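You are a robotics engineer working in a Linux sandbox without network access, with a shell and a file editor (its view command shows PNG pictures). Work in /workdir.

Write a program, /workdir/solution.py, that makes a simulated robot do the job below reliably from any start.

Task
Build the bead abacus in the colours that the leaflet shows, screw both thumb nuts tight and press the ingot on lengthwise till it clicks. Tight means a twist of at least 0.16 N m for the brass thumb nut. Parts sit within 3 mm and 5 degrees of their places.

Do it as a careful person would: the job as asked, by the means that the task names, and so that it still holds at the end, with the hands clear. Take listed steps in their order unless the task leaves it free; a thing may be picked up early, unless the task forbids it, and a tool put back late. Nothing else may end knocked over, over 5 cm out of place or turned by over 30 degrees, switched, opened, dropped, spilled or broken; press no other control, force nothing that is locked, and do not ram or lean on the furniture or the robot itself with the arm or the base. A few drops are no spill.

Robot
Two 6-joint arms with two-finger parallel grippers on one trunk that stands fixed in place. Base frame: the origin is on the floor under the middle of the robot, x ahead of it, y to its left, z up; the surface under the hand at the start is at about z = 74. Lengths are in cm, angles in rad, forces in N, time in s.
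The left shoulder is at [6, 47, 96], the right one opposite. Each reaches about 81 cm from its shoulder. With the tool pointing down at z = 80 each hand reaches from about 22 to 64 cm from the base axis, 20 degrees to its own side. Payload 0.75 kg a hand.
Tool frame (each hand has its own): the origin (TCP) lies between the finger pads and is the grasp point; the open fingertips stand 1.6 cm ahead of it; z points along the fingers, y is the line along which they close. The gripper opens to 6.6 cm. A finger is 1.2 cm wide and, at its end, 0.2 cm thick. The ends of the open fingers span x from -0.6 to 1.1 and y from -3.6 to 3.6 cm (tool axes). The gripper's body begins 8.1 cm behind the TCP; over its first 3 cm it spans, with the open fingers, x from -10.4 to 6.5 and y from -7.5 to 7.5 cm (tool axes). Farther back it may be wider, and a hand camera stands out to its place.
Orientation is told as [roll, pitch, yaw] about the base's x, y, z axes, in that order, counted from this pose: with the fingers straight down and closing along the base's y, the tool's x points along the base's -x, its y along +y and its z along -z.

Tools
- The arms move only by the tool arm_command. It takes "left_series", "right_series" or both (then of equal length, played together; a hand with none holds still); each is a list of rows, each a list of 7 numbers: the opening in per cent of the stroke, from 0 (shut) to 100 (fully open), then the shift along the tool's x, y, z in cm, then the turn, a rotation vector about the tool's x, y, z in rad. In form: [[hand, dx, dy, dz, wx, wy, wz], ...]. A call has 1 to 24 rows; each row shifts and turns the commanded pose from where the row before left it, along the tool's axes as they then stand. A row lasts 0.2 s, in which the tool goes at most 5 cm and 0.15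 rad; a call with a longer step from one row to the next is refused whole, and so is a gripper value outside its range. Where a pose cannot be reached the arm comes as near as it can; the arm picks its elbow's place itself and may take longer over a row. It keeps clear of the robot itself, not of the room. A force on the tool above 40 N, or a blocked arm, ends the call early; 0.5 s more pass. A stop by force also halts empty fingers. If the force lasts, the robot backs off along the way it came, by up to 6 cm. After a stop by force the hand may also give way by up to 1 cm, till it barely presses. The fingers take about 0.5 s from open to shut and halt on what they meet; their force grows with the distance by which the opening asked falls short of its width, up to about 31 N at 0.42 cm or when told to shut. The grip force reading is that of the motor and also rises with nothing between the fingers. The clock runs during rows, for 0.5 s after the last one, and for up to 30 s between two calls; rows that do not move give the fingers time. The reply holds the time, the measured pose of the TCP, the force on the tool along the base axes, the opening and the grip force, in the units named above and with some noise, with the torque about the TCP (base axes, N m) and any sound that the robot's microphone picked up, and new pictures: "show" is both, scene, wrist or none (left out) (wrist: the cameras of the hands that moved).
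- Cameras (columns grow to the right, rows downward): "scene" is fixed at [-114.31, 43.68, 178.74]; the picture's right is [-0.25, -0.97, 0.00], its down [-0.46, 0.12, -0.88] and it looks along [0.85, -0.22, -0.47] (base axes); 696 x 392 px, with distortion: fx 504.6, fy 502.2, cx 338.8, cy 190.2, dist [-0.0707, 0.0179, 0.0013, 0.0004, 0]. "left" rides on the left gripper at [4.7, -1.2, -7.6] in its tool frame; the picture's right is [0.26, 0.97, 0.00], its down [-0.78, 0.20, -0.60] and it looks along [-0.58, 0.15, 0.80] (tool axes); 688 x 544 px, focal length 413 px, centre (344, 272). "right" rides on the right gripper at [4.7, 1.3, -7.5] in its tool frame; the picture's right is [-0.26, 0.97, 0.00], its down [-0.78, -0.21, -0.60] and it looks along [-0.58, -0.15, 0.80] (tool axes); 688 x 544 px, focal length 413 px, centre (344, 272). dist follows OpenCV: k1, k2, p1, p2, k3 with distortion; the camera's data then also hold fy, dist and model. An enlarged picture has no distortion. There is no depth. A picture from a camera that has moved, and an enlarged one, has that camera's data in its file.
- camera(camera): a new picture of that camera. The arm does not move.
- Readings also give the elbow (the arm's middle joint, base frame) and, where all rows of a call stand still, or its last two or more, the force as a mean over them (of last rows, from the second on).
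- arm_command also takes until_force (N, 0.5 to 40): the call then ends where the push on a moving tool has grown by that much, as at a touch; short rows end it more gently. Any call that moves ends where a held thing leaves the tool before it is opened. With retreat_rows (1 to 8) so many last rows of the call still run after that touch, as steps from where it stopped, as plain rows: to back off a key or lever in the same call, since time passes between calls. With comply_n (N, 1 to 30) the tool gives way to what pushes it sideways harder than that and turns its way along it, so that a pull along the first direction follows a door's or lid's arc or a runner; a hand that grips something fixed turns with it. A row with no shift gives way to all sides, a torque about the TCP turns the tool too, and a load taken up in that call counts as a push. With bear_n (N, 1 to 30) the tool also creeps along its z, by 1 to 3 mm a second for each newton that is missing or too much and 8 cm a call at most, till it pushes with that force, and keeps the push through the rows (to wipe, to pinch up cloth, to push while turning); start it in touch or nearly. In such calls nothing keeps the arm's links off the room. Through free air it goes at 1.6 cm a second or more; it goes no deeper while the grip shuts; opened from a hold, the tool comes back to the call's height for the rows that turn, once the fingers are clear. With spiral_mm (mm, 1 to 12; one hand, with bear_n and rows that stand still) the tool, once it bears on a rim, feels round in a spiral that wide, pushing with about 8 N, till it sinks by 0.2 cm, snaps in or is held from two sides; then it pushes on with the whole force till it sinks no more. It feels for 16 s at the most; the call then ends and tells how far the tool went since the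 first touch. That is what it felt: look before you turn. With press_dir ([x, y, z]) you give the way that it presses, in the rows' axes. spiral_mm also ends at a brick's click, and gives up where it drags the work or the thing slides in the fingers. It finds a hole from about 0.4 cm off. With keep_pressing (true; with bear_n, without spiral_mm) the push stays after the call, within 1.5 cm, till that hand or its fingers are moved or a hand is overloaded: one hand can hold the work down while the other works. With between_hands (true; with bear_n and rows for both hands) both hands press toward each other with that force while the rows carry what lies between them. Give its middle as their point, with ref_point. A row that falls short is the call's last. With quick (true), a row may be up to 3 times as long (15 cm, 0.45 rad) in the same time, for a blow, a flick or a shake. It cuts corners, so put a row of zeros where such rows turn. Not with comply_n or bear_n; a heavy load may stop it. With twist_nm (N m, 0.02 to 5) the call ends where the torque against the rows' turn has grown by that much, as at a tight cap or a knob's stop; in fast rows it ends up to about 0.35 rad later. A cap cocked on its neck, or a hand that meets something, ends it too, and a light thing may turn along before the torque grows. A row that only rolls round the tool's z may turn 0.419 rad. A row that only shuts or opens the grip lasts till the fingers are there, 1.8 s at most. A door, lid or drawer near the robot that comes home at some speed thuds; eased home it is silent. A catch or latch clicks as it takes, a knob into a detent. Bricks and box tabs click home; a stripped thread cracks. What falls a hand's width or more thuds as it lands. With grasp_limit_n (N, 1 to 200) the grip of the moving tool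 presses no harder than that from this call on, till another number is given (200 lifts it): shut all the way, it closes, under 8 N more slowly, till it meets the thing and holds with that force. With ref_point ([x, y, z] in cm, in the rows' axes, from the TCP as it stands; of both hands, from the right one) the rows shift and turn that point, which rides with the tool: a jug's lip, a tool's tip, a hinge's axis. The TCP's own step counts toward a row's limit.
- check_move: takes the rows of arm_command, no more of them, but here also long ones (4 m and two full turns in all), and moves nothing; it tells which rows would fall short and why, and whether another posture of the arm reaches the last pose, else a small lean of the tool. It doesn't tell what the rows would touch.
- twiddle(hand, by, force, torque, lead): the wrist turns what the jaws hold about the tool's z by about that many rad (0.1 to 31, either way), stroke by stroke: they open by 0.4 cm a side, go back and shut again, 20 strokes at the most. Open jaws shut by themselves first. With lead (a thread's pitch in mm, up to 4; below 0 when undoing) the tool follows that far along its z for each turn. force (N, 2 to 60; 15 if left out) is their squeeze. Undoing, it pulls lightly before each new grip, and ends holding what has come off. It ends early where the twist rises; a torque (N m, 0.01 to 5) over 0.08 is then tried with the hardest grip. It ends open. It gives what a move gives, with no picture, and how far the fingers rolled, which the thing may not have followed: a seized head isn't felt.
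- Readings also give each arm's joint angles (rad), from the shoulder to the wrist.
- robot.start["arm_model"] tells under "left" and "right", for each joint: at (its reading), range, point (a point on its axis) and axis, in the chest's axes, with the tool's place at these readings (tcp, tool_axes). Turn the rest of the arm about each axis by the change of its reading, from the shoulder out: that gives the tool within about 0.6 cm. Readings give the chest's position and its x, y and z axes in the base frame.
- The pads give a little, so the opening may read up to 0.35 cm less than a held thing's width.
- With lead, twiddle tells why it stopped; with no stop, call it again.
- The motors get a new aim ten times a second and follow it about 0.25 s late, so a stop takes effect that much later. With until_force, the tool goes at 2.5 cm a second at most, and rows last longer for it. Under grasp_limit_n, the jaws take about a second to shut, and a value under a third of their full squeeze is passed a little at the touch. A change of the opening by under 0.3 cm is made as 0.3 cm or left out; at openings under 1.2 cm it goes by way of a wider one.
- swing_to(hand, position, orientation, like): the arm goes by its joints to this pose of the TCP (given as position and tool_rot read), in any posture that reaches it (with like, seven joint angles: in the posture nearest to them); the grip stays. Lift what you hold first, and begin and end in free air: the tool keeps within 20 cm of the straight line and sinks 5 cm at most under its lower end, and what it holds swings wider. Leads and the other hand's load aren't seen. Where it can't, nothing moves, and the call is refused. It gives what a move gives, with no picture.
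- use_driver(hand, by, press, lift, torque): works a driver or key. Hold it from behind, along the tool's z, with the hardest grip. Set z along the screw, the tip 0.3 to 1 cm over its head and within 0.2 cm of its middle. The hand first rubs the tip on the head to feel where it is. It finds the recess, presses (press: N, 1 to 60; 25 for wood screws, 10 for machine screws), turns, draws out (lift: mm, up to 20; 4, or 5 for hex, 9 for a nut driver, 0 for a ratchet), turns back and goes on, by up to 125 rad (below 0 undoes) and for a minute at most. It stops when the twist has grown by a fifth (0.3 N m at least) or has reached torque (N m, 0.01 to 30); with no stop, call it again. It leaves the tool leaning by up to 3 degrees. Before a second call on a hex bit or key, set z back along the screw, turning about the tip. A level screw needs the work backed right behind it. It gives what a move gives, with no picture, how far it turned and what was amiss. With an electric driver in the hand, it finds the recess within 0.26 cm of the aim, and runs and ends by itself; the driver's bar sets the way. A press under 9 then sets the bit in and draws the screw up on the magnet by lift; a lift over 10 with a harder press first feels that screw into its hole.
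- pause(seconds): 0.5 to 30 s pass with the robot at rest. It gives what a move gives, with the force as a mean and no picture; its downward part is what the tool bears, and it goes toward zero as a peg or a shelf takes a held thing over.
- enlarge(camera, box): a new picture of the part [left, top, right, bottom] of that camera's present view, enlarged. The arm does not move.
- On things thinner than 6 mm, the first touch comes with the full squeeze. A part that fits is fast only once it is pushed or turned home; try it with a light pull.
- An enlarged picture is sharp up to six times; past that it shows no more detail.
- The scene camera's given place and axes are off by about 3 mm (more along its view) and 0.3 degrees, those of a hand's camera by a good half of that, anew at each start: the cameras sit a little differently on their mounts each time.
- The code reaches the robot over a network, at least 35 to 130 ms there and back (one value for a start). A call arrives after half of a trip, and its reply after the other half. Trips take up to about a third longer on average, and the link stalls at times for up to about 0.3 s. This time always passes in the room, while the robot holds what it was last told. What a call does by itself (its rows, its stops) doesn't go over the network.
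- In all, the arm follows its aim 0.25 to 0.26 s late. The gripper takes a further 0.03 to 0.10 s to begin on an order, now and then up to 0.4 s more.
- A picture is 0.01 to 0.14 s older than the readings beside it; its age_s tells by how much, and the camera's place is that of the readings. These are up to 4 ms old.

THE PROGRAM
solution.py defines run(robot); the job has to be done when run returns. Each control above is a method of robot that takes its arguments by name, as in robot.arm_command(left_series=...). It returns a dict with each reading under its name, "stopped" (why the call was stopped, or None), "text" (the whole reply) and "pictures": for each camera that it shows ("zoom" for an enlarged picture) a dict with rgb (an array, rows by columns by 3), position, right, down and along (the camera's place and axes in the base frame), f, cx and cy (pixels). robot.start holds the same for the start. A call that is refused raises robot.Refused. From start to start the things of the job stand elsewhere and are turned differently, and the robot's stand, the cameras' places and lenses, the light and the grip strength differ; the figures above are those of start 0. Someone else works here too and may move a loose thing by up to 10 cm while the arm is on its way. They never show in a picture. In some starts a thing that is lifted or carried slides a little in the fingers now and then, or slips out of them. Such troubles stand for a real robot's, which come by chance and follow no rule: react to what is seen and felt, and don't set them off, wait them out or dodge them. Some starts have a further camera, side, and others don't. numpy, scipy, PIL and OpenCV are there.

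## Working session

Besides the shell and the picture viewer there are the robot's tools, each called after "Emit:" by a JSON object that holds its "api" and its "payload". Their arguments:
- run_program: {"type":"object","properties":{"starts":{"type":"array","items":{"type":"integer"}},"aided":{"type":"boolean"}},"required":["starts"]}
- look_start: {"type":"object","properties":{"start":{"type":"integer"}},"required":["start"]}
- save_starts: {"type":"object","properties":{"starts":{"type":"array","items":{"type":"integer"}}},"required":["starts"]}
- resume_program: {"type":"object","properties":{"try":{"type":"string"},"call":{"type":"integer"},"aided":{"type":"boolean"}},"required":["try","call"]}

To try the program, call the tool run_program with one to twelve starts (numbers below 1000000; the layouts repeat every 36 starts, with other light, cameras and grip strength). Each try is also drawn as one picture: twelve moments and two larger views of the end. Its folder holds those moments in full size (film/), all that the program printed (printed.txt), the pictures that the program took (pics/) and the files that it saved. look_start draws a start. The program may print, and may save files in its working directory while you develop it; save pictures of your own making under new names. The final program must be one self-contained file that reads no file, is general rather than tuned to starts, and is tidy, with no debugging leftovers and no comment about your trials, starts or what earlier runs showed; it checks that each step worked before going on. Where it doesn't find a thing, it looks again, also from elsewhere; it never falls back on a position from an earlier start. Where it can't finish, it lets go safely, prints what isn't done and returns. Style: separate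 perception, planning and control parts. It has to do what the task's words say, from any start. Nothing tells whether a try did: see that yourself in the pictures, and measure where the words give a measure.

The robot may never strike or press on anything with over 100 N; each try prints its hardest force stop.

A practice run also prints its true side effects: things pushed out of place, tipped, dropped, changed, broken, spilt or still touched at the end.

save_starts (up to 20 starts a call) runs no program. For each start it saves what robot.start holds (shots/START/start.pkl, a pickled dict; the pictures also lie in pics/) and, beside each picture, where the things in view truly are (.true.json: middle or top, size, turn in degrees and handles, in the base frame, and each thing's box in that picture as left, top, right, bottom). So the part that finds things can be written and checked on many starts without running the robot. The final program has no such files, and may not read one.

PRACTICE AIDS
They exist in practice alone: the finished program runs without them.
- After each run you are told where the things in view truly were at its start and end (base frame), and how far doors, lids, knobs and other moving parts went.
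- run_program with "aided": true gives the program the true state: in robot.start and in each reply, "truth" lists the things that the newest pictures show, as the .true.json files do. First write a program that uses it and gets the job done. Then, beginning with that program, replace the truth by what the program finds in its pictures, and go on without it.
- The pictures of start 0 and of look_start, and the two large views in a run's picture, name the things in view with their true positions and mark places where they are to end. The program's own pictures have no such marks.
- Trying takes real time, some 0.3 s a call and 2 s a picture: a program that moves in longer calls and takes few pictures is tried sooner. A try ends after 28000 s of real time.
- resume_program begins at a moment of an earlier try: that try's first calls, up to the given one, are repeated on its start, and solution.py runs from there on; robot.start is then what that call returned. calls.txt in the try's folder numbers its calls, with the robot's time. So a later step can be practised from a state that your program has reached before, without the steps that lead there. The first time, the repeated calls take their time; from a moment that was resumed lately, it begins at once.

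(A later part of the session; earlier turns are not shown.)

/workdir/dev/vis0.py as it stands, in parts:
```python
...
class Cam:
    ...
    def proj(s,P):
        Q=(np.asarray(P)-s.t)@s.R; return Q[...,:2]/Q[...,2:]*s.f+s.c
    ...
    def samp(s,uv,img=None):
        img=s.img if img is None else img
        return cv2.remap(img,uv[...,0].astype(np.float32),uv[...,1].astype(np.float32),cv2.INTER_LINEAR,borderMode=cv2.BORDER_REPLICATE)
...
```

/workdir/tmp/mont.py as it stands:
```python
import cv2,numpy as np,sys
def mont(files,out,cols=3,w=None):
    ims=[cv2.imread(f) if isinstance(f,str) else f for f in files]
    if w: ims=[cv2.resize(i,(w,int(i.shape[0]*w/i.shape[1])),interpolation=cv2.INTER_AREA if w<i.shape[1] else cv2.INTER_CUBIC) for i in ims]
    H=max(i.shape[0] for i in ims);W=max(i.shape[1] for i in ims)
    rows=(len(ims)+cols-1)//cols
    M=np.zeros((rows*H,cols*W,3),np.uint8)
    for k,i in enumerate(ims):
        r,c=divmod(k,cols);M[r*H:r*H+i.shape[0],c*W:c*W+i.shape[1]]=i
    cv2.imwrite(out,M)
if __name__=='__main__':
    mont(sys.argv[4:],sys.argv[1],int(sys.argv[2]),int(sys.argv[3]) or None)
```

```bash
cd /workdir
cat > dev/kin1.py <<'E'
import numpy as np, pickle, cv2, time, os
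from scipy.spatial.transform import Rotation
def rot(v): return cv2.Rodrigues(np.asarray(v,float))[0]
def rotvec(R): return Rotation.from_matrix(R).as_rotvec()
def pose(p=(0,0,0),R=None):
    T=np.eye(4); T[:3,3]=p
    if R is not None: T[:3,:3]=R
    return T
inv=np.linalg.inv
DOWN=np.diag([-1.,1,-1]); J=[0,1,3,4,5,6]
def Rz(a): return rot([0,0,a])
def Ry(a): return rot([0,a,0])
def toolR(head,tilt,roll=0): return Rz(head)@Ry(-tilt)@DOWN@Rz(roll)
class Kin:
    def __init__(s,h):
        s.S=np.array([6,47 if h=='left' else -47,96.]); s.sg=np.array([-1,1,1,-1,1,-1]) if h=='left' else np.ones(6)
    def fk(s,q):
        a=q*s.sg; R=Rz(a[0])@Ry(a[1]); p=s.S+R@[5.955,0,30]; R=R@Ry(a[2]); p=p+R[:,2]*30; R=R@Rz(a[3])@Ry(a[4])@Rz(a[5])
        return pose(p+R[:,2]*19.975,R)
    def ik(s,T):
        d=T[:3,3]-19.975*T[:3,2]-s.S; a0=np.arctan2(d[1],d[0]); D=np.linalg.norm(d); l1=np.hypot(5.955,30); l2=30
        psi=np.arccos(d[2]/D); al=np.arccos((l1*l1+D*D-l2*l2)/(2*l1*D)); be=np.arccos((l2*l2+D*D-l1*l1)/(2*l2*D))
        a1=psi-al-np.arctan2(5.955,30); M=(Rz(a0)@Ry(psi+be)).T@T[:3,:3]
        return s.sg*np.array([a0,a1,psi+be-a1,np.arctan2(M[1,2],M[0,2]),np.arccos(M[2,2]),np.arctan2(M[2,1],-M[2,0])])
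class Rig:
    def __init__(s,robot):
        s.robot=robot; s.K={h:Kin(h) for h in ('left','right')}; s.qc={}; s.grip={'left':100,'right':100}; s.log=[]; s.last=robot.start
    def q(s,h): return np.array(s.last[h+'_joint angles'])[J]
    def call(s,name,tag='',**k):
        r=getattr(s.robot,name)(**k); n=len(s.log)
        if 'left_position' in r: s.last=r
        d=dict(r); d['pictures']={c:{a:b for a,b in p.items() if a!='rgb'} for c,p in r['pictures'].items()}
        for c,p in r['pictures'].items(): cv2.imwrite(f'im{n:04d}_{c}.png',p['rgb'][...,::-1])
        s.log.append((name,k,d,dict(s.qc),tag))
        if r['stopped']: print('stopped',r['stopped'])
        return r
    def swing(s,h,T):
        s.qc[h]=q=s.K[h].ik(T)
        return s.call('swing_to',hand=h,position=T[:3,3].tolist(),orientation=Rotation.from_matrix(T[:3,:3]@DOWN).as_euler('xyz').tolist(),like=np.insert(q,2,0).tolist())
    def go(s,h,q,n=1,hold=0,**kw):
        K=s.K[h]; q0=s.qc[h]
        while True:
            Ts=[K.fk(q0+(q-q0)*i/n) for i in range(n+1)]; D=[inv(a)@b for a,b in zip(Ts,Ts[1:])]
            rows=[[s.grip[h],*d[:3,3],*rotvec(d[:3,:3])] for d in D]; A=np.array(rows)
            if np.linalg.norm(A[:,1:4],axis=1).max()<4.9 and np.linalg.norm(A[:,4:],axis=1).max()<.148: break
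            n+=1
        rows=A.tolist()+[[s.grip[h],0,0,0,0,0,0]]*hold; s.qc[h]=q
        for i in range(0,len(rows),24): r=s.call('arm_command',**{h+'_series':rows[i:i+24]},**(kw if i+24>=len(rows) else {}))
        return r
    def to(s,h,T,**kw): return s.go(h,s.K[h].ik(T),**kw)
    def save(s): pickle.dump(s.log,open('log.pkl','wb'))
E
cat > solution.py <<'E'
import sys; sys.path.insert(0,'/workdir/dev')
from kin1 import *
def run(robot):
    g=Rig(robot); rad=np.radians; rng=np.random.default_rng(0)
    g.swing('right',pose([42,-45,105],toolR(0,0)))
    g.swing('left',pose([34,8,102],toolR(rad(-55),0)))
    sc=robot.start['pictures']['scene']
    def zoom(P,w):
        d=P-sc['position']; u=np.array([d@sc['right'],d@sc['down']])/(d@sc['along'])*sc['f']+[sc['cx'],sc['cy']]; w=w/(d@sc['along'])*sc['f']
        b=[max(0,u[0]-w),max(0,u[1]-w*.56),min(696,u[0]+w),min(392,u[1]+w*.56)]
        g.call('enlarge',camera='scene',box=[int(x) for x in b],tag='grip')
    if sc['position'][0]>-20:
      for T in [pose([34,0,100],toolR(rad(-90),rad(80),rad(r))) for r in (0,45,90,135)]+[pose([34,8,100],toolR(rad(r),0)) for r in (-90,0)]:
        g.to('left',T,hold=1); zoom(T[:3,3]-8*T[:3,2],24)
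    for h in ('left','right'):
        sg=1 if h=='left' else -1
        g.to(h,pose([50,30*sg,100],toolR(rad(-20*sg),rad(-15))))
        for o in (100,70,55,44,36,9):
            g.grip[h]=o; g.go(h,g.qc[h],hold=3,show='wrist',tag='open')
            if o in (100,44): g.call('enlarge',camera=h,box=[200,90,500,327],tag='tips')
        g.grip[h]=100
    g.to('right',pose([42,-45,105],toolR(0,0)))
    T=pose([31,0,97],toolR(rad(-62),rad(20))); q0=g.K['left'].ik(T); g.go('left',q0)
    for i in range(60):
        sc_=[0.01,0.02,0.04][i%3]
        g.go('left',q0+rng.uniform(-1,1,6)*sc_*[.7,1,1,1,1,1],n=[1,3][(i//3)%2],tag='play')
        if i%10==9: g.go('left',g.qc['left'],tag='hold')
    g.save()
E
```

```text
(no output)
```

Emit:
{"api": "run_program", "payload": {"starts": [4,23], "aided": true}}

```text
start 4: the program ran to its end; ended at 127 s after 102 calls; force stops 0; side effects: none; picture: runs/007_start4/film.png
truly, at the start (base frame, cm): abacus foot middle [46.4, -4.2, 82.7], turned -95.0 degrees; abacus bead middle [48.4, 11.5, 74.8], turned -36.0 degrees; abacus bead middle [26.5, 2.6, 74.8], turned -55.0 degrees; abacus bead middle [64.5, 18.3, 74.8], turned 34.0 degrees; abacus bead middle [40.6, -23.4, 74.8], turned -106.0 degrees; abacus bead middle [32.8, -3.1, 74.8], turned -155.0 degrees; abacus bead middle [58.6, -15.6, 74.8], turned -171.0 degrees; abacus bead middle [56.2, 4.2, 74.8], turned 148.0 degrees; abacus bead middle [28.0, 17.7, 74.8], turned -152.0 degrees; abacus bead middle [25.8, 31.1, 74.8], turned 61.0 degrees; abacus bead middle [49.9, -23.0, 74.8], turned 4.0 degrees; abacus bead middle [30.2, -14.6, 74.8], turned 105.0 degrees; abacus bead middle [41.8, 12.3, 74.8], turned -161.0 degrees; abacus bead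 middle [56.1, 28.0, 74.8], turned 170.0 degrees; abacus bead middle [54.4, -9.1, 74.8], turned 162.0 degrees; abacus bead middle [43.3, 18.4, 74.8], turned 7.0 degrees
truly, at the end (base frame, cm): abacus foot middle [46.4, -4.2, 82.7], turned -95.0 degrees; abacus bead middle [48.4, 11.5, 74.8], turned -36.0 degrees; abacus bead middle [26.5, 2.6, 74.8], turned -55.0 degrees; abacus bead middle [64.5, 18.3, 74.8], turned 34.0 degrees; abacus bead middle [40.6, -23.4, 74.8], turned -106.0 degrees; abacus bead middle [32.8, -3.1, 74.8], turned -155.0 degrees; abacus bead middle [58.6, -15.6, 74.8], turned -171.0 degrees; abacus bead middle [56.2, 4.2, 74.8], turned 148.0 degrees; abacus bead middle [28.0, 17.7, 74.8], turned -152.0 degrees; abacus bead middle [25.8, 31.1, 74.8], turned 61.0 degrees; abacus bead middle [49.9, -23.0, 74.8], turned 4.0 degrees; abacus bead middle [30.2, -14.6, 74.8], turned 105.0 degrees; abacus bead middle [41.8, 12.3, 74.8], turned -161.0 degrees; abacus bead middle [56.1, 28.0, 74.8], turned 170.0 degrees; abacus bead middle [54.4, -9.1, 74.8], turned 162.0 degrees; abacus bead middle [43.3, 18.4, 74.8], turned 7.0 degrees

start 23: the program ran to its end; ended at 92 s after 88 calls; force stops 0; side effects: none; picture: runs/007_start23/film.png
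truly, at the start (base frame, cm): abacus foot middle [46.0, -3.0, 82.7], turned -90.0 degrees; abacus bead middle [54.2, -14.1, 74.8], turned -56.0 degrees; abacus bead middle [38.5, -27.3, 74.8], turned -162.0 degrees; abacus bead middle [57.1, 20.1, 74.8], turned 84.0 degrees; abacus bead middle [34.2, 30.4, 74.8], turned -42.0 degrees; abacus bead middle [31.2, -19.3, 74.8], turned 120.0 degrees; abacus bead middle [38.0, -5.6, 74.8], turned -122.0 degrees; abacus bead middle [39.7, -19.8, 74.8], turned 164.0 degrees; abacus bead middle [30.7, -12.1, 74.8], turned 91.0 degrees; abacus beam middle [45.6, 21.4, 74.6], turned -87.0 degrees; abacus top rail middle [60.5, -32.5, 74.7], turned -8.0 degrees; brass thumb nut middle [40.3, 14.6, 75.1], turned -90.0 degrees; brass thumb nut middle [55.3, -4.8, 75.1], turned 177.0 degrees; lucky ingot middle [52.5, 11.9, 75.2], turned 66.0 degrees; leaflet middle [69.1, -5.7, 87.3], turned -86.0 degrees
truly, at the end (base frame, cm): abacus foot middle [46.0, -3.0, 82.7], turned -90.0 degrees; abacus beam middle [45.6, 21.4, 74.6], turned -87.0 degrees; abacus top rail middle [60.5, -32.5, 74.7], turned -8.0 degrees; brass thumb nut middle [40.3, 14.6, 75.1], turned -90.0 degrees; lucky ingot middle [52.5, 11.9, 75.2], turned 66.0 degrees; leaflet middle [69.1, -5.7, 87.3], turned -86.0 degrees
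```

```bash
cd /workdir; cat > tmp/a6.py <<'E'
import sys; sys.path.insert(0,'/workdir/dev');sys.path.insert(0,'/workdir/tmp')
from kin1 import *
from vis0 import Cam
from mont import mont
np.set_printoptions(precision=3,suppress=True,linewidth=170)
d='runs/007_start4/'; L=pickle.load(open(d+'log.pkl','rb')); ims=[]
for i,(n,k,r,qc,tag) in enumerate(L):
    if 'left_position' in r: last=r
    if tag=='grip':
        p=r['pictures']['zoom']; p['rgb']=cv2.imread(d+f'im{i:04d}_zoom.png'); cam=Cam(p)
        T=Kin('left').fk(np.array(last['left_joint angles'])[J]); im=(255*(p['rgb']/255)**.55).astype(np.uint8)
        def ln(a,b,c):
            u=cam.proj(np.array([a,b])@T[:3,:3].T+T[:3,3]); cv2.line(im,tuple(u[0].astype(int)),tuple(u[1].astype(int)),c,1,cv2.LINE_AA)
        ln([0,0,0],[0,0,-20],(255,0,0)); ln([0,0,0],[5,0,0],(0,0,255)); ln([0,0,0],[0,5,0],(0,255,0))
        for z in (-8.1,):
            c=[[-10.4,-7.5,z],[6.5,-7.5,z],[6.5,7.5,z],[-10.4,7.5,z]]
            for a,b in zip(c,c[1:]+c[:1]): ln(a,b,(0,255,255))
        ims.append(im)
mont(ims,'tmp/m1.png',2)
E
python3 tmp/a6.py
```

```text
(no output)
```

View /workdir/tmp/m1.png

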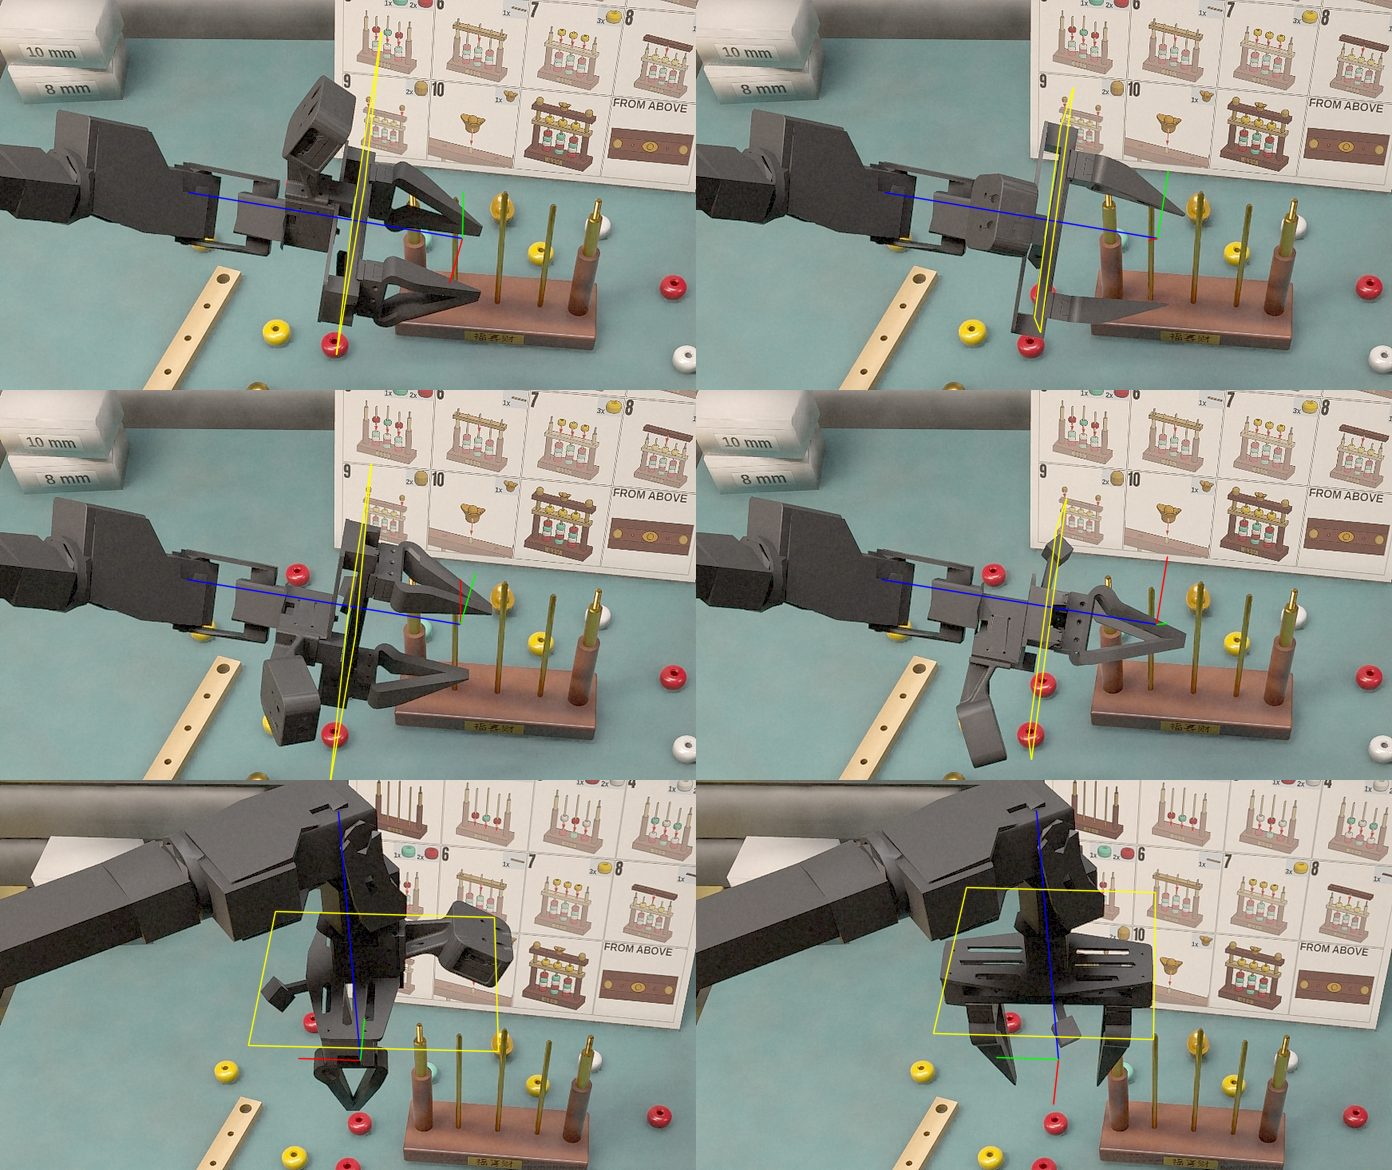

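```bash
cd /workdir
cat > tmp/a7.py <<'E'
import sys; sys.path.insert(0,'/workdir/dev');sys.path.insert(0,'/workdir/tmp')
from kin1 import *
from vis0 import Cam
from mont import mont
np.set_printoptions(precision=4,suppress=True,linewidth=170)
T={'left':[],'right':[]}
for s in range(36):
    r=pickle.load(open(f'shots/{s}/start.pkl','rb'))
    for h in T:
        p=r['pictures'][h]; m=r['arm_model'][h]; A=pose(np.array(m['tcp'])+r['chest position'],np.array(m['tool_axes']).T)
        C=inv(A)@pose(p['position'],np.c_[p['right'],p['down'],p['along']]); T[h].append(np.r_[C[:3,3],rotvec(C[:3,:3])])
for h in T: print(h,np.mean(T[h],0),np.std(T[h],0))
d='runs/007_start4/'; L=pickle.load(open(d+'log.pkl','rb')); ims=[]
for i,(n,k,r,qc,tag) in enumerate(L):
    if 'left_position' in r: last=r
    if tag in('open','tips'):
        c=list(r['pictures'])[0]; h=k.get('camera',c)
        p=r['pictures'][c]; p['rgb']=cv2.imread(d+f'im{i:04d}_{c}.png'); cam=Cam(p); m=np.mean(T[h],0); cam.t=m[:3]; cam.R=rot(m[3:])
        w=last[h+'_gripper_width']; im=(255*(p['rgb']/255)**.6).astype(np.uint8)
        if tag=='open': print(h,k[h+'_series'][0][0],w,last[h+'_grasp_force'],r['time_s'])
        for sg in (1,-1):
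            for P in ([.6,w/2,1.6],[-.6,w/2,1.6],[2.7,w/2,-5.5],[-2.7,w/2,-5.5],[1.1,w/2,0],[-1.1,w/2,0]):
                u=cam.proj(np.array(P)*[1,sg,1]); cv2.circle(im,tuple(np.clip(u,-1e4,1e4).astype(int)),3,(0,0,255),-1)
        ims.append(im)
mont([ims[i] for i in (0,1,3,4,5,12)],'tmp/m1.png',3,620)
E
python3 tmp/a7.py
```

```text
left [ 4.7114 -1.2308 -7.6354 -0.5438 -0.4185  1.2642] [0.0727 0.0654 0.0215 0.0009 0.0009 0.0011]
right [ 4.7066  1.2577 -7.4939 -0.4483 -0.5823  1.7592] [0.0655 0.0528 0.0197 0.001  0.0009 0.001 ]
left 100.0 6.59 0.1 35.9
left 70.0 4.6 0.1 37.7
left 55.0 3.59 0.1 39.4
left 44.0 2.9 0.0 41.0
left 36.0 2.39 0.1 42.7
left 9.0 0.61 0.2 44.4
right 100.0 6.59 0.0 47.2
right 70.0 4.6 0.0 49.0
right 55.0 3.59 0.1 50.7
right 44.0 2.9 0.1 52.7
right 36.0 2.39 0.1 54.7
right 9.0 0.61 0.1 56.3
```

View /workdir/tmp/m1.png

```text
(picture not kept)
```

```bash
cd /workdir; cat > tmp/a8.py <<'E'
import sys; sys.path.insert(0,'/workdir/dev')
from kin1 import *
np.set_printoptions(precision=1,suppress=True,linewidth=170)
img=np.full((600,1800,3),255,np.uint8)
for a,s in enumerate((4,23)):
  L=pickle.load(open(f'runs/007_start{s}/log.pkl','rb')); D=[]
  for i,(n,k,r,qc,tag) in enumerate(L):
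    if tag in('play','hold'):
        q=np.array(r['left_joint angles'])[J]; q0=np.array(L[i-1][2]['left_joint angles'])[J]
        D.append((qc['left']-q0,q-q0,len(k['left_series']),tag,qc['left']-q))
        if tag=='hold': print((q-q0)*1000,end=' ')
  print()
  for j in range(6):
    ox,oy=j*300+150,a*300+150
    cv2.line(img,(ox-150,oy),(ox+150,oy),(200,200,200));cv2.line(img,(ox,oy-150),(ox,oy+150),(200,200,200))
    for g in (-.02,-.01,.01,.02): cv2.line(img,(ox-140,oy-int(g*3500)),(ox+140,oy-int(g*3500)),(230,230,230))
    for x,y,n,t,e in D:
        if t=='play': cv2.circle(img,(ox+int(y[j]*2500),oy-int(e[j]*3500)),3,(0,0,255) if n==1 else (255,0,0),-1)
cv2.imwrite('tmp/p.png',img)
E
python3 tmp/a8.py
```

```text
[0. 0. 0. 2. 0. 0.] [1. 0. 0. 0. 0. 0.] [0. 2. 0. 0. 3. 0.] [-1.  0. -1.  6.  4. -3.] [0. 0. 0. 0. 0. 0.] [0. 0. 2. 0. 0. 0.] 
[ 2. -3.  0.  0. -3.  0.] [0. 0. 2. 0. 0. 0.] [0. 3. 0. 0. 7. 0.] [0. 0. 0. 0. 0. 0.] [ 0.  0. -2.  2.  3.  0.] [ 0.  0.  0.  2.  0. -1.] 
```

View /workdir/tmp/p.png

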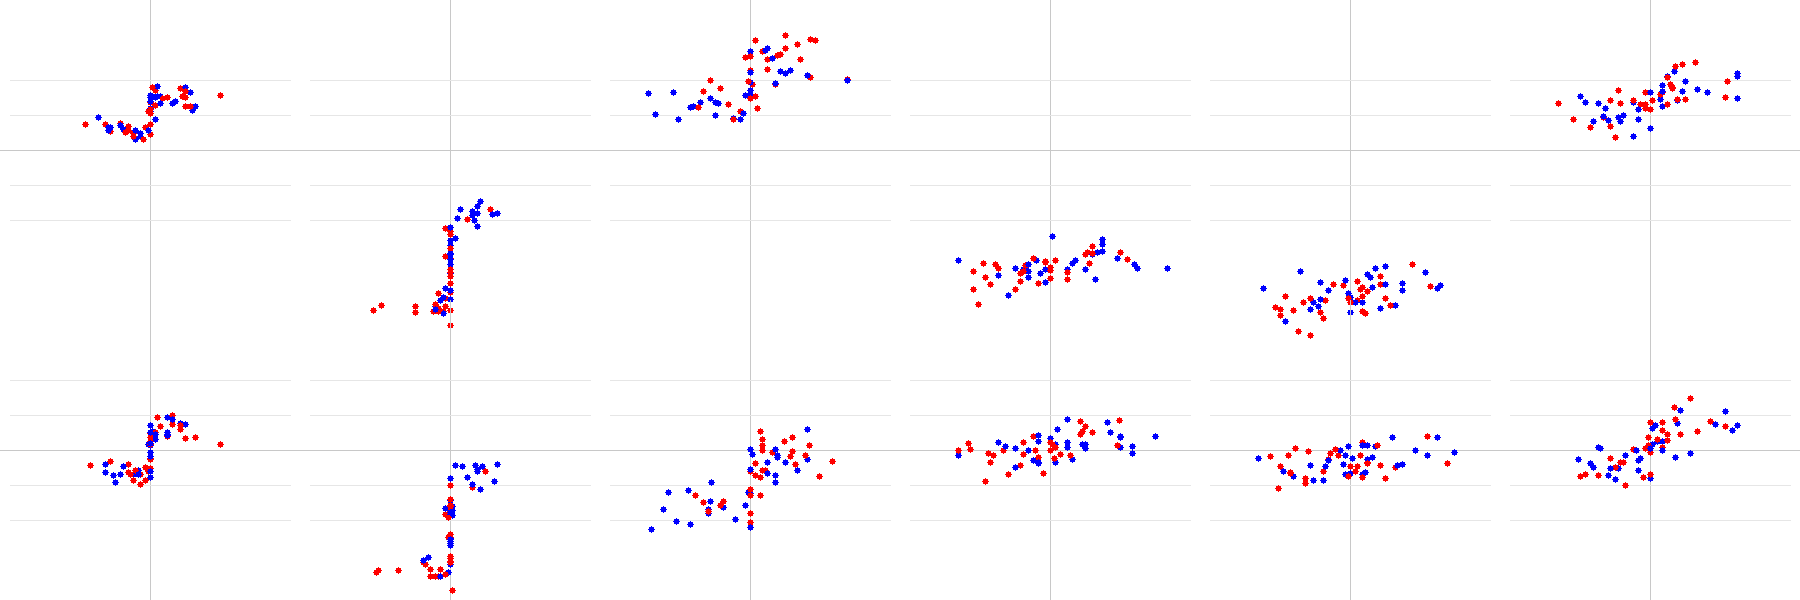

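```bash
cd /workdir; cat > tmp/a9.py <<'E'
import sys; sys.path.insert(0,'/workdir/dev')
from kin1 import *
np.set_printoptions(precision=1,suppress=True,linewidth=170)
L=pickle.load(open(f'runs/007_start4/log.pkl','rb'))
keys=set(L[1][2])
for i,(n,k,r,qc,tag) in enumerate(L[:40]):
    if 'left_position' in r and 'left' in qc and 'right_series' not in k:
        q=np.array(r['left_joint angles'])[J]
        print(i,n,len(k.get('left_series',[])),r['time_s'],(qc['left']-q)*1000,np.round(q*100),[ (a,r[a]) for a in set(r)-keys if 'mean' not in a and 'allow' not in a])
E
python3 tmp/a9.py
```

```text
1 swing_to 0 3.2 [  4.1 -12.2 -13.5  -0.   -4.7  -8.8] [ 94.  45. 111.   0. 162.  -0.] []
2 arm_command 21 8.1 [ -3.7 -30.1  -3.2   9.   -1.6  -4.1] [  78.   37.  191.  196.   87. -232.] []
4 arm_command 7 10.2 [ -3.7 -28.1  -3.2  14.    7.4 -54.5] [  78.   37.  191.  195.   86. -305.] []
6 arm_command 24 15.8 [  -1.7  -24.1   -3.2   12.     2.4 1992.3] [ 78.  37. 191. 196.  87.  40.] []
7 arm_command 15 19.4 [  0.3 -24.1  -3.2  14.    7.4 -38.7] [ 77.  37. 191. 195.  86. 243.] []
9 arm_command 7 21.6 [  0.3 -23.1  -3.2  16.    5.4 -51.1] [ 77.  37. 191. 195.  86. 166.] []
11 arm_command 24 27.1 [  49.1   -5.9 -138.6 -417.    99.2 -454.7] [ 90.  44. 130.  42. 145. -17.] []
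12 arm_command 7 29.2 [ 16.1 -29.9  18.4 -28.  -40.8   5.3] [ 93.  46. 114.   3. 159. -63.] []
14 arm_command 12 32.4 [ 16.1 -33.9  25.4 -28.  -38.8  13.1] [ 93.  47. 114.   3. 158.  94.] []
16 arm_command 6 34.5 [  8.8 -39.   18.8 -11.1 -36.4  -4.3] [ 36.  67.  84.   2. 195.   2.] []
17 arm_command 4 35.9 [  8.8 -42.   25.8 -11.1 -40.4  -0.3] [ 36.  67.  83.   2. 196.   2.] []
19 arm_command 4 37.7 [  6.8 -42.   25.8 -11.1 -41.4   1.7] [ 36.  67.  83.   2. 196.   2.] []
20 arm_command 4 39.4 [  6.8 -42.   27.8 -11.1 -43.4   1.7] [ 36.  67.  83.   2. 196.   2.] []
21 arm_command 4 41.0 [  6.8 -44.   27.8 -11.1 -40.4   1.7] [ 36.  67.  83.   2. 196.   2.] []
23 arm_command 4 42.7 [  6.8 -44.   27.8 -12.1 -40.4   1.7] [ 36.  67.  83.   2. 196.   2.] []
24 arm_command 4 44.4 [  6.8 -46.   29.8  -9.1 -45.4   1.7] [ 36.  67.  83.   1. 196.   2.] []
35 arm_command 8 60.1 [ 11.9 -44.6  24.3 -39.9 -42.1  18.8] [107.  44. 135.   4. 107.  -2.] []
36 arm_command 1 60.9 [ 13.8 -46.2  12.1 -37.6 -39.8  18. ] [107.  43. 135.   3. 108.  -1.] []
37 arm_command 1 61.7 [ 12.9 -30.5  23.  -27.5 -40.5   3.9] [107.  43. 135.   4. 108.  -2.] []
38 arm_command 1 62.5 [ 17.9 -46.   27.6 -39.9 -36.   19.1] [108.  40. 136.   1. 110.  -2.] []
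39 arm_command 3 63.7 [  6.1 -20.2  13.8 -31.4 -45.7  14.7] [107.  41. 135.   2. 108.  -1.] []
```

```bash
cd /workdir
cat > tmp/b1.py <<'E'
import sys; sys.path.insert(0,'/workdir/dev')
from kin1 import *
import json
W=1500;img=np.full((1000,W,3),128,np.uint8)
def put(c,mark):
    L=np.log(c+4.); u=L[0]-L[1]; v=L[2]-L[1]
    p=(int(400+u*400),int(150-v*280)); col=tuple(int(x) for x in c[::-1])
    if mark=='b': cv2.circle(img,p,4,col,-1)
    else: cv2.putText(img,mark,(p[0]-5,p[1]+5),0,.55,col,2)
crops=[]
for s in range(36):
  st=pickle.load(open(f'shots/{s}/start.pkl','rb'))
  for h in ('left','right'):
    I=st['pictures'][h]['rgb'].astype(np.float32); T=json.load(open(f'shots/{s}/pics/000_{h}.true.json'))['things']
    L=np.log(I+4); tab=(L[...,0]-L[...,1]<-.12)&(I[...,1]>45); put(np.median(I[tab],0),'t')
    for t in T:
        if 'box' not in t: continue
        a,b,c,d=t['box']; C=I[b:d,a:c]; n=t['name']
        if min(c-a,d-b)<12 or n=='leaflet': continue
        if 'bead' in n or 'nut' in n or 'ingot' in n:
            if not .75<(c-a)/(d-b)<1.33 and 'ingot' not in n: continue
            yy,xx=np.mgrid[-1:1:C.shape[0]*1j,-1:1:C.shape[1]*1j]; m=xx**2+yy**2<.55
            put(np.median(C[m],0),'b' if 'bead' in n else n.split()[-1][0])
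            if 'bead' not in n: crops.append(cv2.resize(I[max(b-6,0):d+6,max(a-6,0):c+6][...,::-1],(100,100),interpolation=cv2.INTER_CUBIC))
        else:
            m=(C[...,0]>C[...,1]*1.05)&(C.max(2)>50)
            if m.sum()>50: put(np.median(C[m],0),{'beam':'B','rail':'R','foot':'F'}[n.split()[-1]])
for g in np.arange(-1,3,.5): cv2.putText(img,str(g),(int(400+g*400),20),0,.5,(0,0,0))
for g in np.arange(-3,1,.5): cv2.putText(img,str(g),(0,int(150-g*280)),0,.5,(0,0,0))
for i,c in enumerate(crops[:16]): img[600+(i//4)*100:700+(i//4)*100,1100+(i%4)*100:1200+(i%4)*100]=np.clip(c,0,255)
cv2.imwrite('tmp/p.png',img)
E
python3 tmp/b1.py
```

```text
(no output)
```

View /workdir/tmp/p.png

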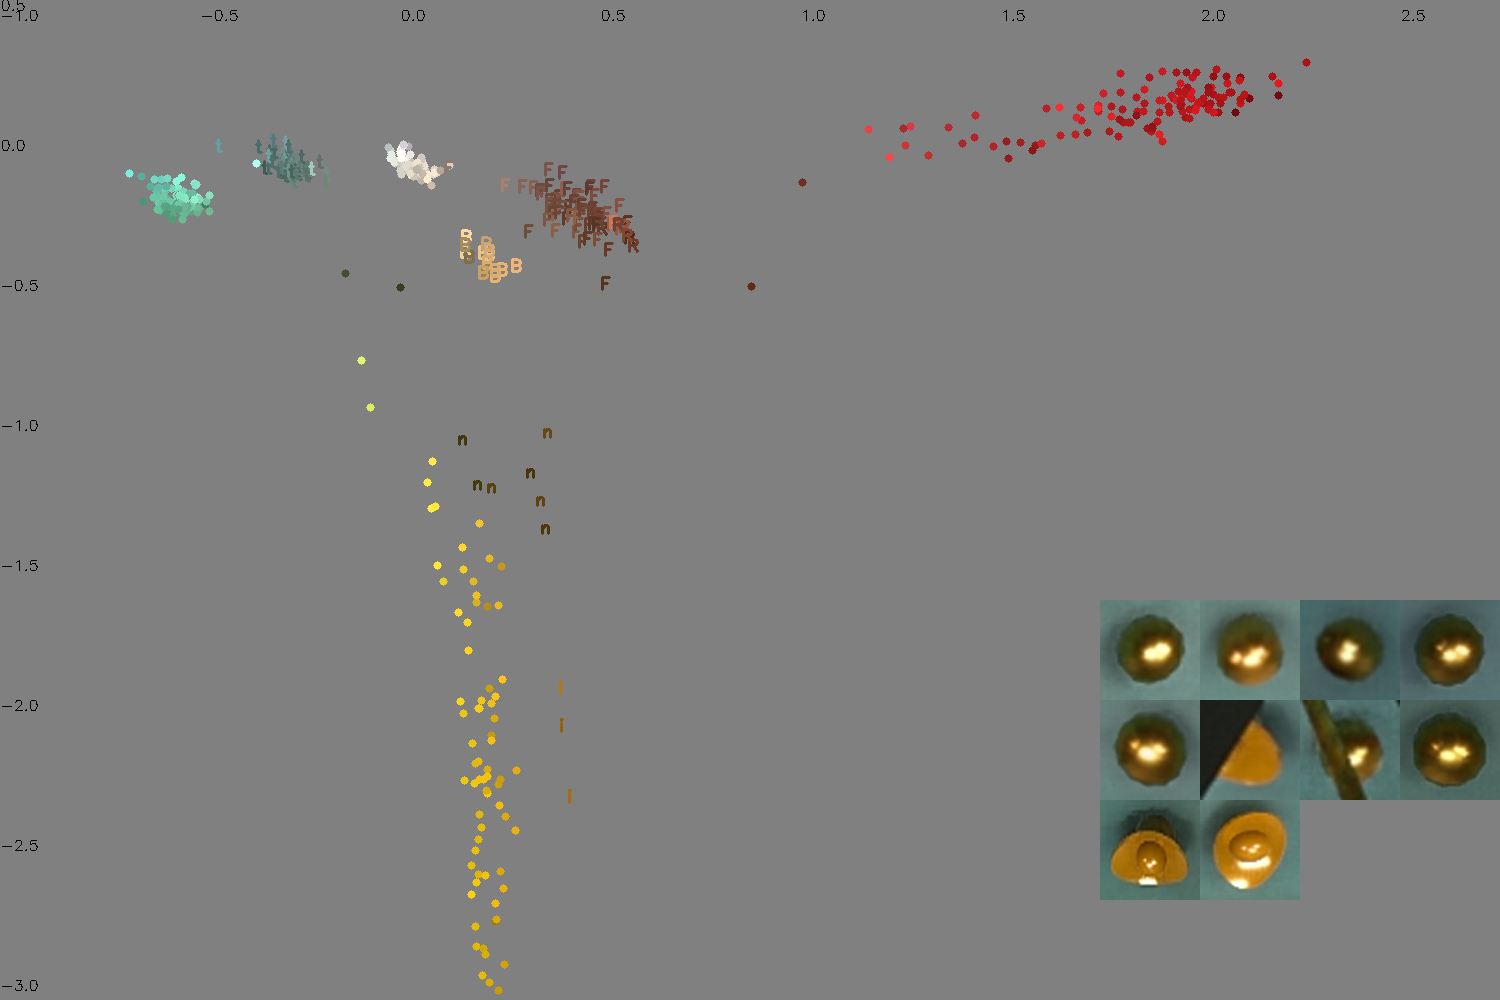

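```bash
cd /workdir
cat > solution.py <<'E'
import sys; sys.path.insert(0,'/workdir/dev')
from kin1 import *
def run(robot):
    g=Rig(robot); rad=np.radians; K=g.K['left']
    dq=rad([1.38,1.17,-1.4,-4.07,0.97,0.39]); C=pose([4.71,-1.23,-7.63],rot([-0.5438,-0.4185,1.2642]))
    g.swing('right',pose([42,-45,105],toolR(0,0))); g.swing('left',pose([38,25,100],toolR(rad(-35),0)))
    def look(P,head,tilt,dist,w,tag):
        R=toolR(rad(head),rad(tilt)); d=R@rot([0,-rad(17),0])@[0,0,1]; T=pose(np.array(P)-d*dist-R@C[:3,3],R)
        q=K.ik(T)-dq; assert np.isfinite(q).all() and abs(q[5])<3,(tag,q)
        g.go('left',q+[0,-.02,-.01,0,0,0],hold=2)
        Tc=K.fk(g.q('left')+dq)@C; Q=inv(Tc)@np.r_[P,1]; u=Q[:2]/Q[2]*413.4+[344,272]; w=w/Q[2]*413.4
        g.call('enlarge',camera='left',box=[int(max(0,u[0]-w)),int(max(0,u[1]-w*.79)),int(u[0]+w),int(u[1]+w*.79)],tag=(tag,P,Tc))
    ing=[52.5,11.9,75.2]; nut=[40.3,14.6,75.1]; bead=[57.1,20.1,74.8]
    look(ing,-24,-15,22,3.3,'ingot'); look(ing,-24,62,24,3.3,'ingot'); look(ing,-100,58,22,3.3,'ingot')
    look(bead,-24,62,24,3.3,'bead'); look(bead,-24,-15,20,3,'bead')
    look(nut,-60,62,24,3.3,'nut');look(nut,-60,20,20,3,'nut')
    look([45.6,21.4,75.2],3,-15,34,11,'beam');look([45.3,27,75.2],3,5,22,5,'beam')
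    look([46,3,90],-75,50,22,4,'post')
    g.save()
E
```

```text
(no output)
```

Emit:
{"api": "run_program", "payload": {"starts": [23], "aided": true}}

```text
start 23: the program crashed; ended at 3 s after 2 calls; force stops 0; side effects: none; picture: runs/008_start23/film.png
truly, at the start (base frame, cm): abacus foot middle [46.0, -3.0, 82.7], turned -90.0 degrees; abacus bead middle [54.2, -14.1, 74.8], turned -56.0 degrees; abacus bead middle [38.5, -27.3, 74.8], turned -162.0 degrees; abacus bead middle [57.1, 20.1, 74.8], turned 84.0 degrees; abacus bead middle [34.2, 30.4, 74.8], turned -42.0 degrees; abacus bead middle [31.2, -19.3, 74.8], turned 120.0 degrees; abacus bead middle [38.0, -5.6, 74.8], turned -122.0 degrees; abacus bead middle [39.7, -19.8, 74.8], turned 164.0 degrees; abacus bead middle [30.7, -12.1, 74.8], turned 91.0 degrees; abacus beam middle [45.6, 21.4, 74.6], turned -87.0 degrees; abacus top rail middle [60.5, -32.5, 74.7], turned -8.0 degrees; brass thumb nut middle [40.3, 14.6, 75.1], turned -90.0 degrees; brass thumb nut middle [55.3, -4.8, 75.1], turned 177.0 degrees; lucky ingot middle [52.5, 11.9, 75.2], turned 66.0 degrees; leaflet middle [69.1, -5.7, 87.3], turned -86.0 degrees
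truly, at the end (base frame, cm): abacus foot middle [46.0, -3.0, 82.7], turned -90.0 degrees; abacus bead middle [57.1, 20.1, 74.8], turned 84.0 degrees; abacus bead middle [34.2, 30.4, 74.8], turned -42.0 degrees; abacus beam middle [45.6, 21.4, 74.6], turned -87.0 degrees; abacus top rail middle [60.5, -32.5, 74.7], turned -8.0 degrees; brass thumb nut middle [40.3, 14.6, 75.1], turned -90.0 degrees; lucky ingot middle [52.5, 11.9, 75.2], turned 66.0 degrees
/workdir/dev/kin1.py:22: RuntimeWarning: invalid value encountered in arccos
  psi=np.arccos(d[2]/D); al=np.arccos((l1*l1+D*D-l2*l2)/(2*l1*D)); be=np.arccos((l2*l2+D*D-l1*l1)/(2*l2*D))
Traceback (most recent call last):
  File "solution.py", line 14, in run
    look(ing,-24,-15,22,3.3,'ingot'); look(ing,-24,62,24,3.3,'ingot'); look(ing,-100,58,22,3.3,'ingot')
    ~~~~^^^^^^^^^^^^^^^^^^^^^^^^^^^^
  File "solution.py", line 9, in look
    q=K.ik(T)-dq; assert np.isfinite(q).all() and abs(q[5])<3,(tag,q)
                         ^^^^^^^^^^^^^^^^^^^^^^^^^^^^^^^^^^^^
AssertionError: ('ingot', array([0.57972037,        nan,        nan,        nan,        nan,
              nan]))
```

```bash
cd /workdir; cat > tmp/b2.py <<'E'
import sys; sys.path.insert(0,'/workdir/dev');sys.path.insert(0,'/workdir/tmp')
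from kin1 import *
from vis0 import Cam
from mont import mont
d='runs/008_start23/'; L=pickle.load(open(d+'log.pkl','rb')); ims=[]
for i,(n,k,r,qc,tag) in enumerate(L):
    if n!='enlarge': continue
    name,P,Tc=tag; P=np.array(P); p=r['pictures']['zoom']; p['rgb']=cv2.imread(d+f'im{i:04d}_zoom.png'); cam=Cam(p); cam.t=Tc[:3,3]; cam.R=Tc[:3,:3]
    v=P-cam.t; D=np.linalg.norm(v); v/=D; ex=np.cross(v,[0,0,1]); ex/=np.linalg.norm(ex); ey=np.cross(ex,v)
    S=80 if name not in('beam','post') else 55
    if abs(v[2])>.99: ex=np.array([0,-1,0.]) if name=='beam' else np.array([np.cos(1.152),np.sin(1.152),0]); ey=np.cross(ex,v)
    if name=='beam' and D>30: S=21
    xs=(np.arange(480)-240)/S; G=P+xs[None,:,None]*ex-xs[:,None,None]*ey
    im=cam.samp(cam.proj(G),cam.rgb); im=(255*(im/255)**.7).astype(np.uint8); o=im.copy()
    for x in range(-11,12):
        cv2.line(o,(240+x*S,0),(240+x*S,480),(255,255,255)); cv2.line(o,(0,240+x*S),(480,240+x*S),(255,255,255))
    im=cv2.addWeighted(im,.65,o,.35,0); cv2.putText(im,f'{name} el {np.degrees(np.arcsin(-v[2])):.0f} D {D:.1f} S {S}',(5,18),0,.6,(0,0,0),2); ims.append(im)
mont(ims,'tmp/m1.png',4)
E
python3 tmp/b2.py
```

```text
Traceback (most recent call last):
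  File "/workdir/tmp/b2.py", line 5, in <module>
    d='runs/008_start23/'; L=pickle.load(open(d+'log.pkl','rb')); ims=[]
                                         ~~~~^^^^^^^^^^^^^^^^^^
FileNotFoundError: [Errno 2] No such file or directory: 'runs/008_start23/log.pkl'
```

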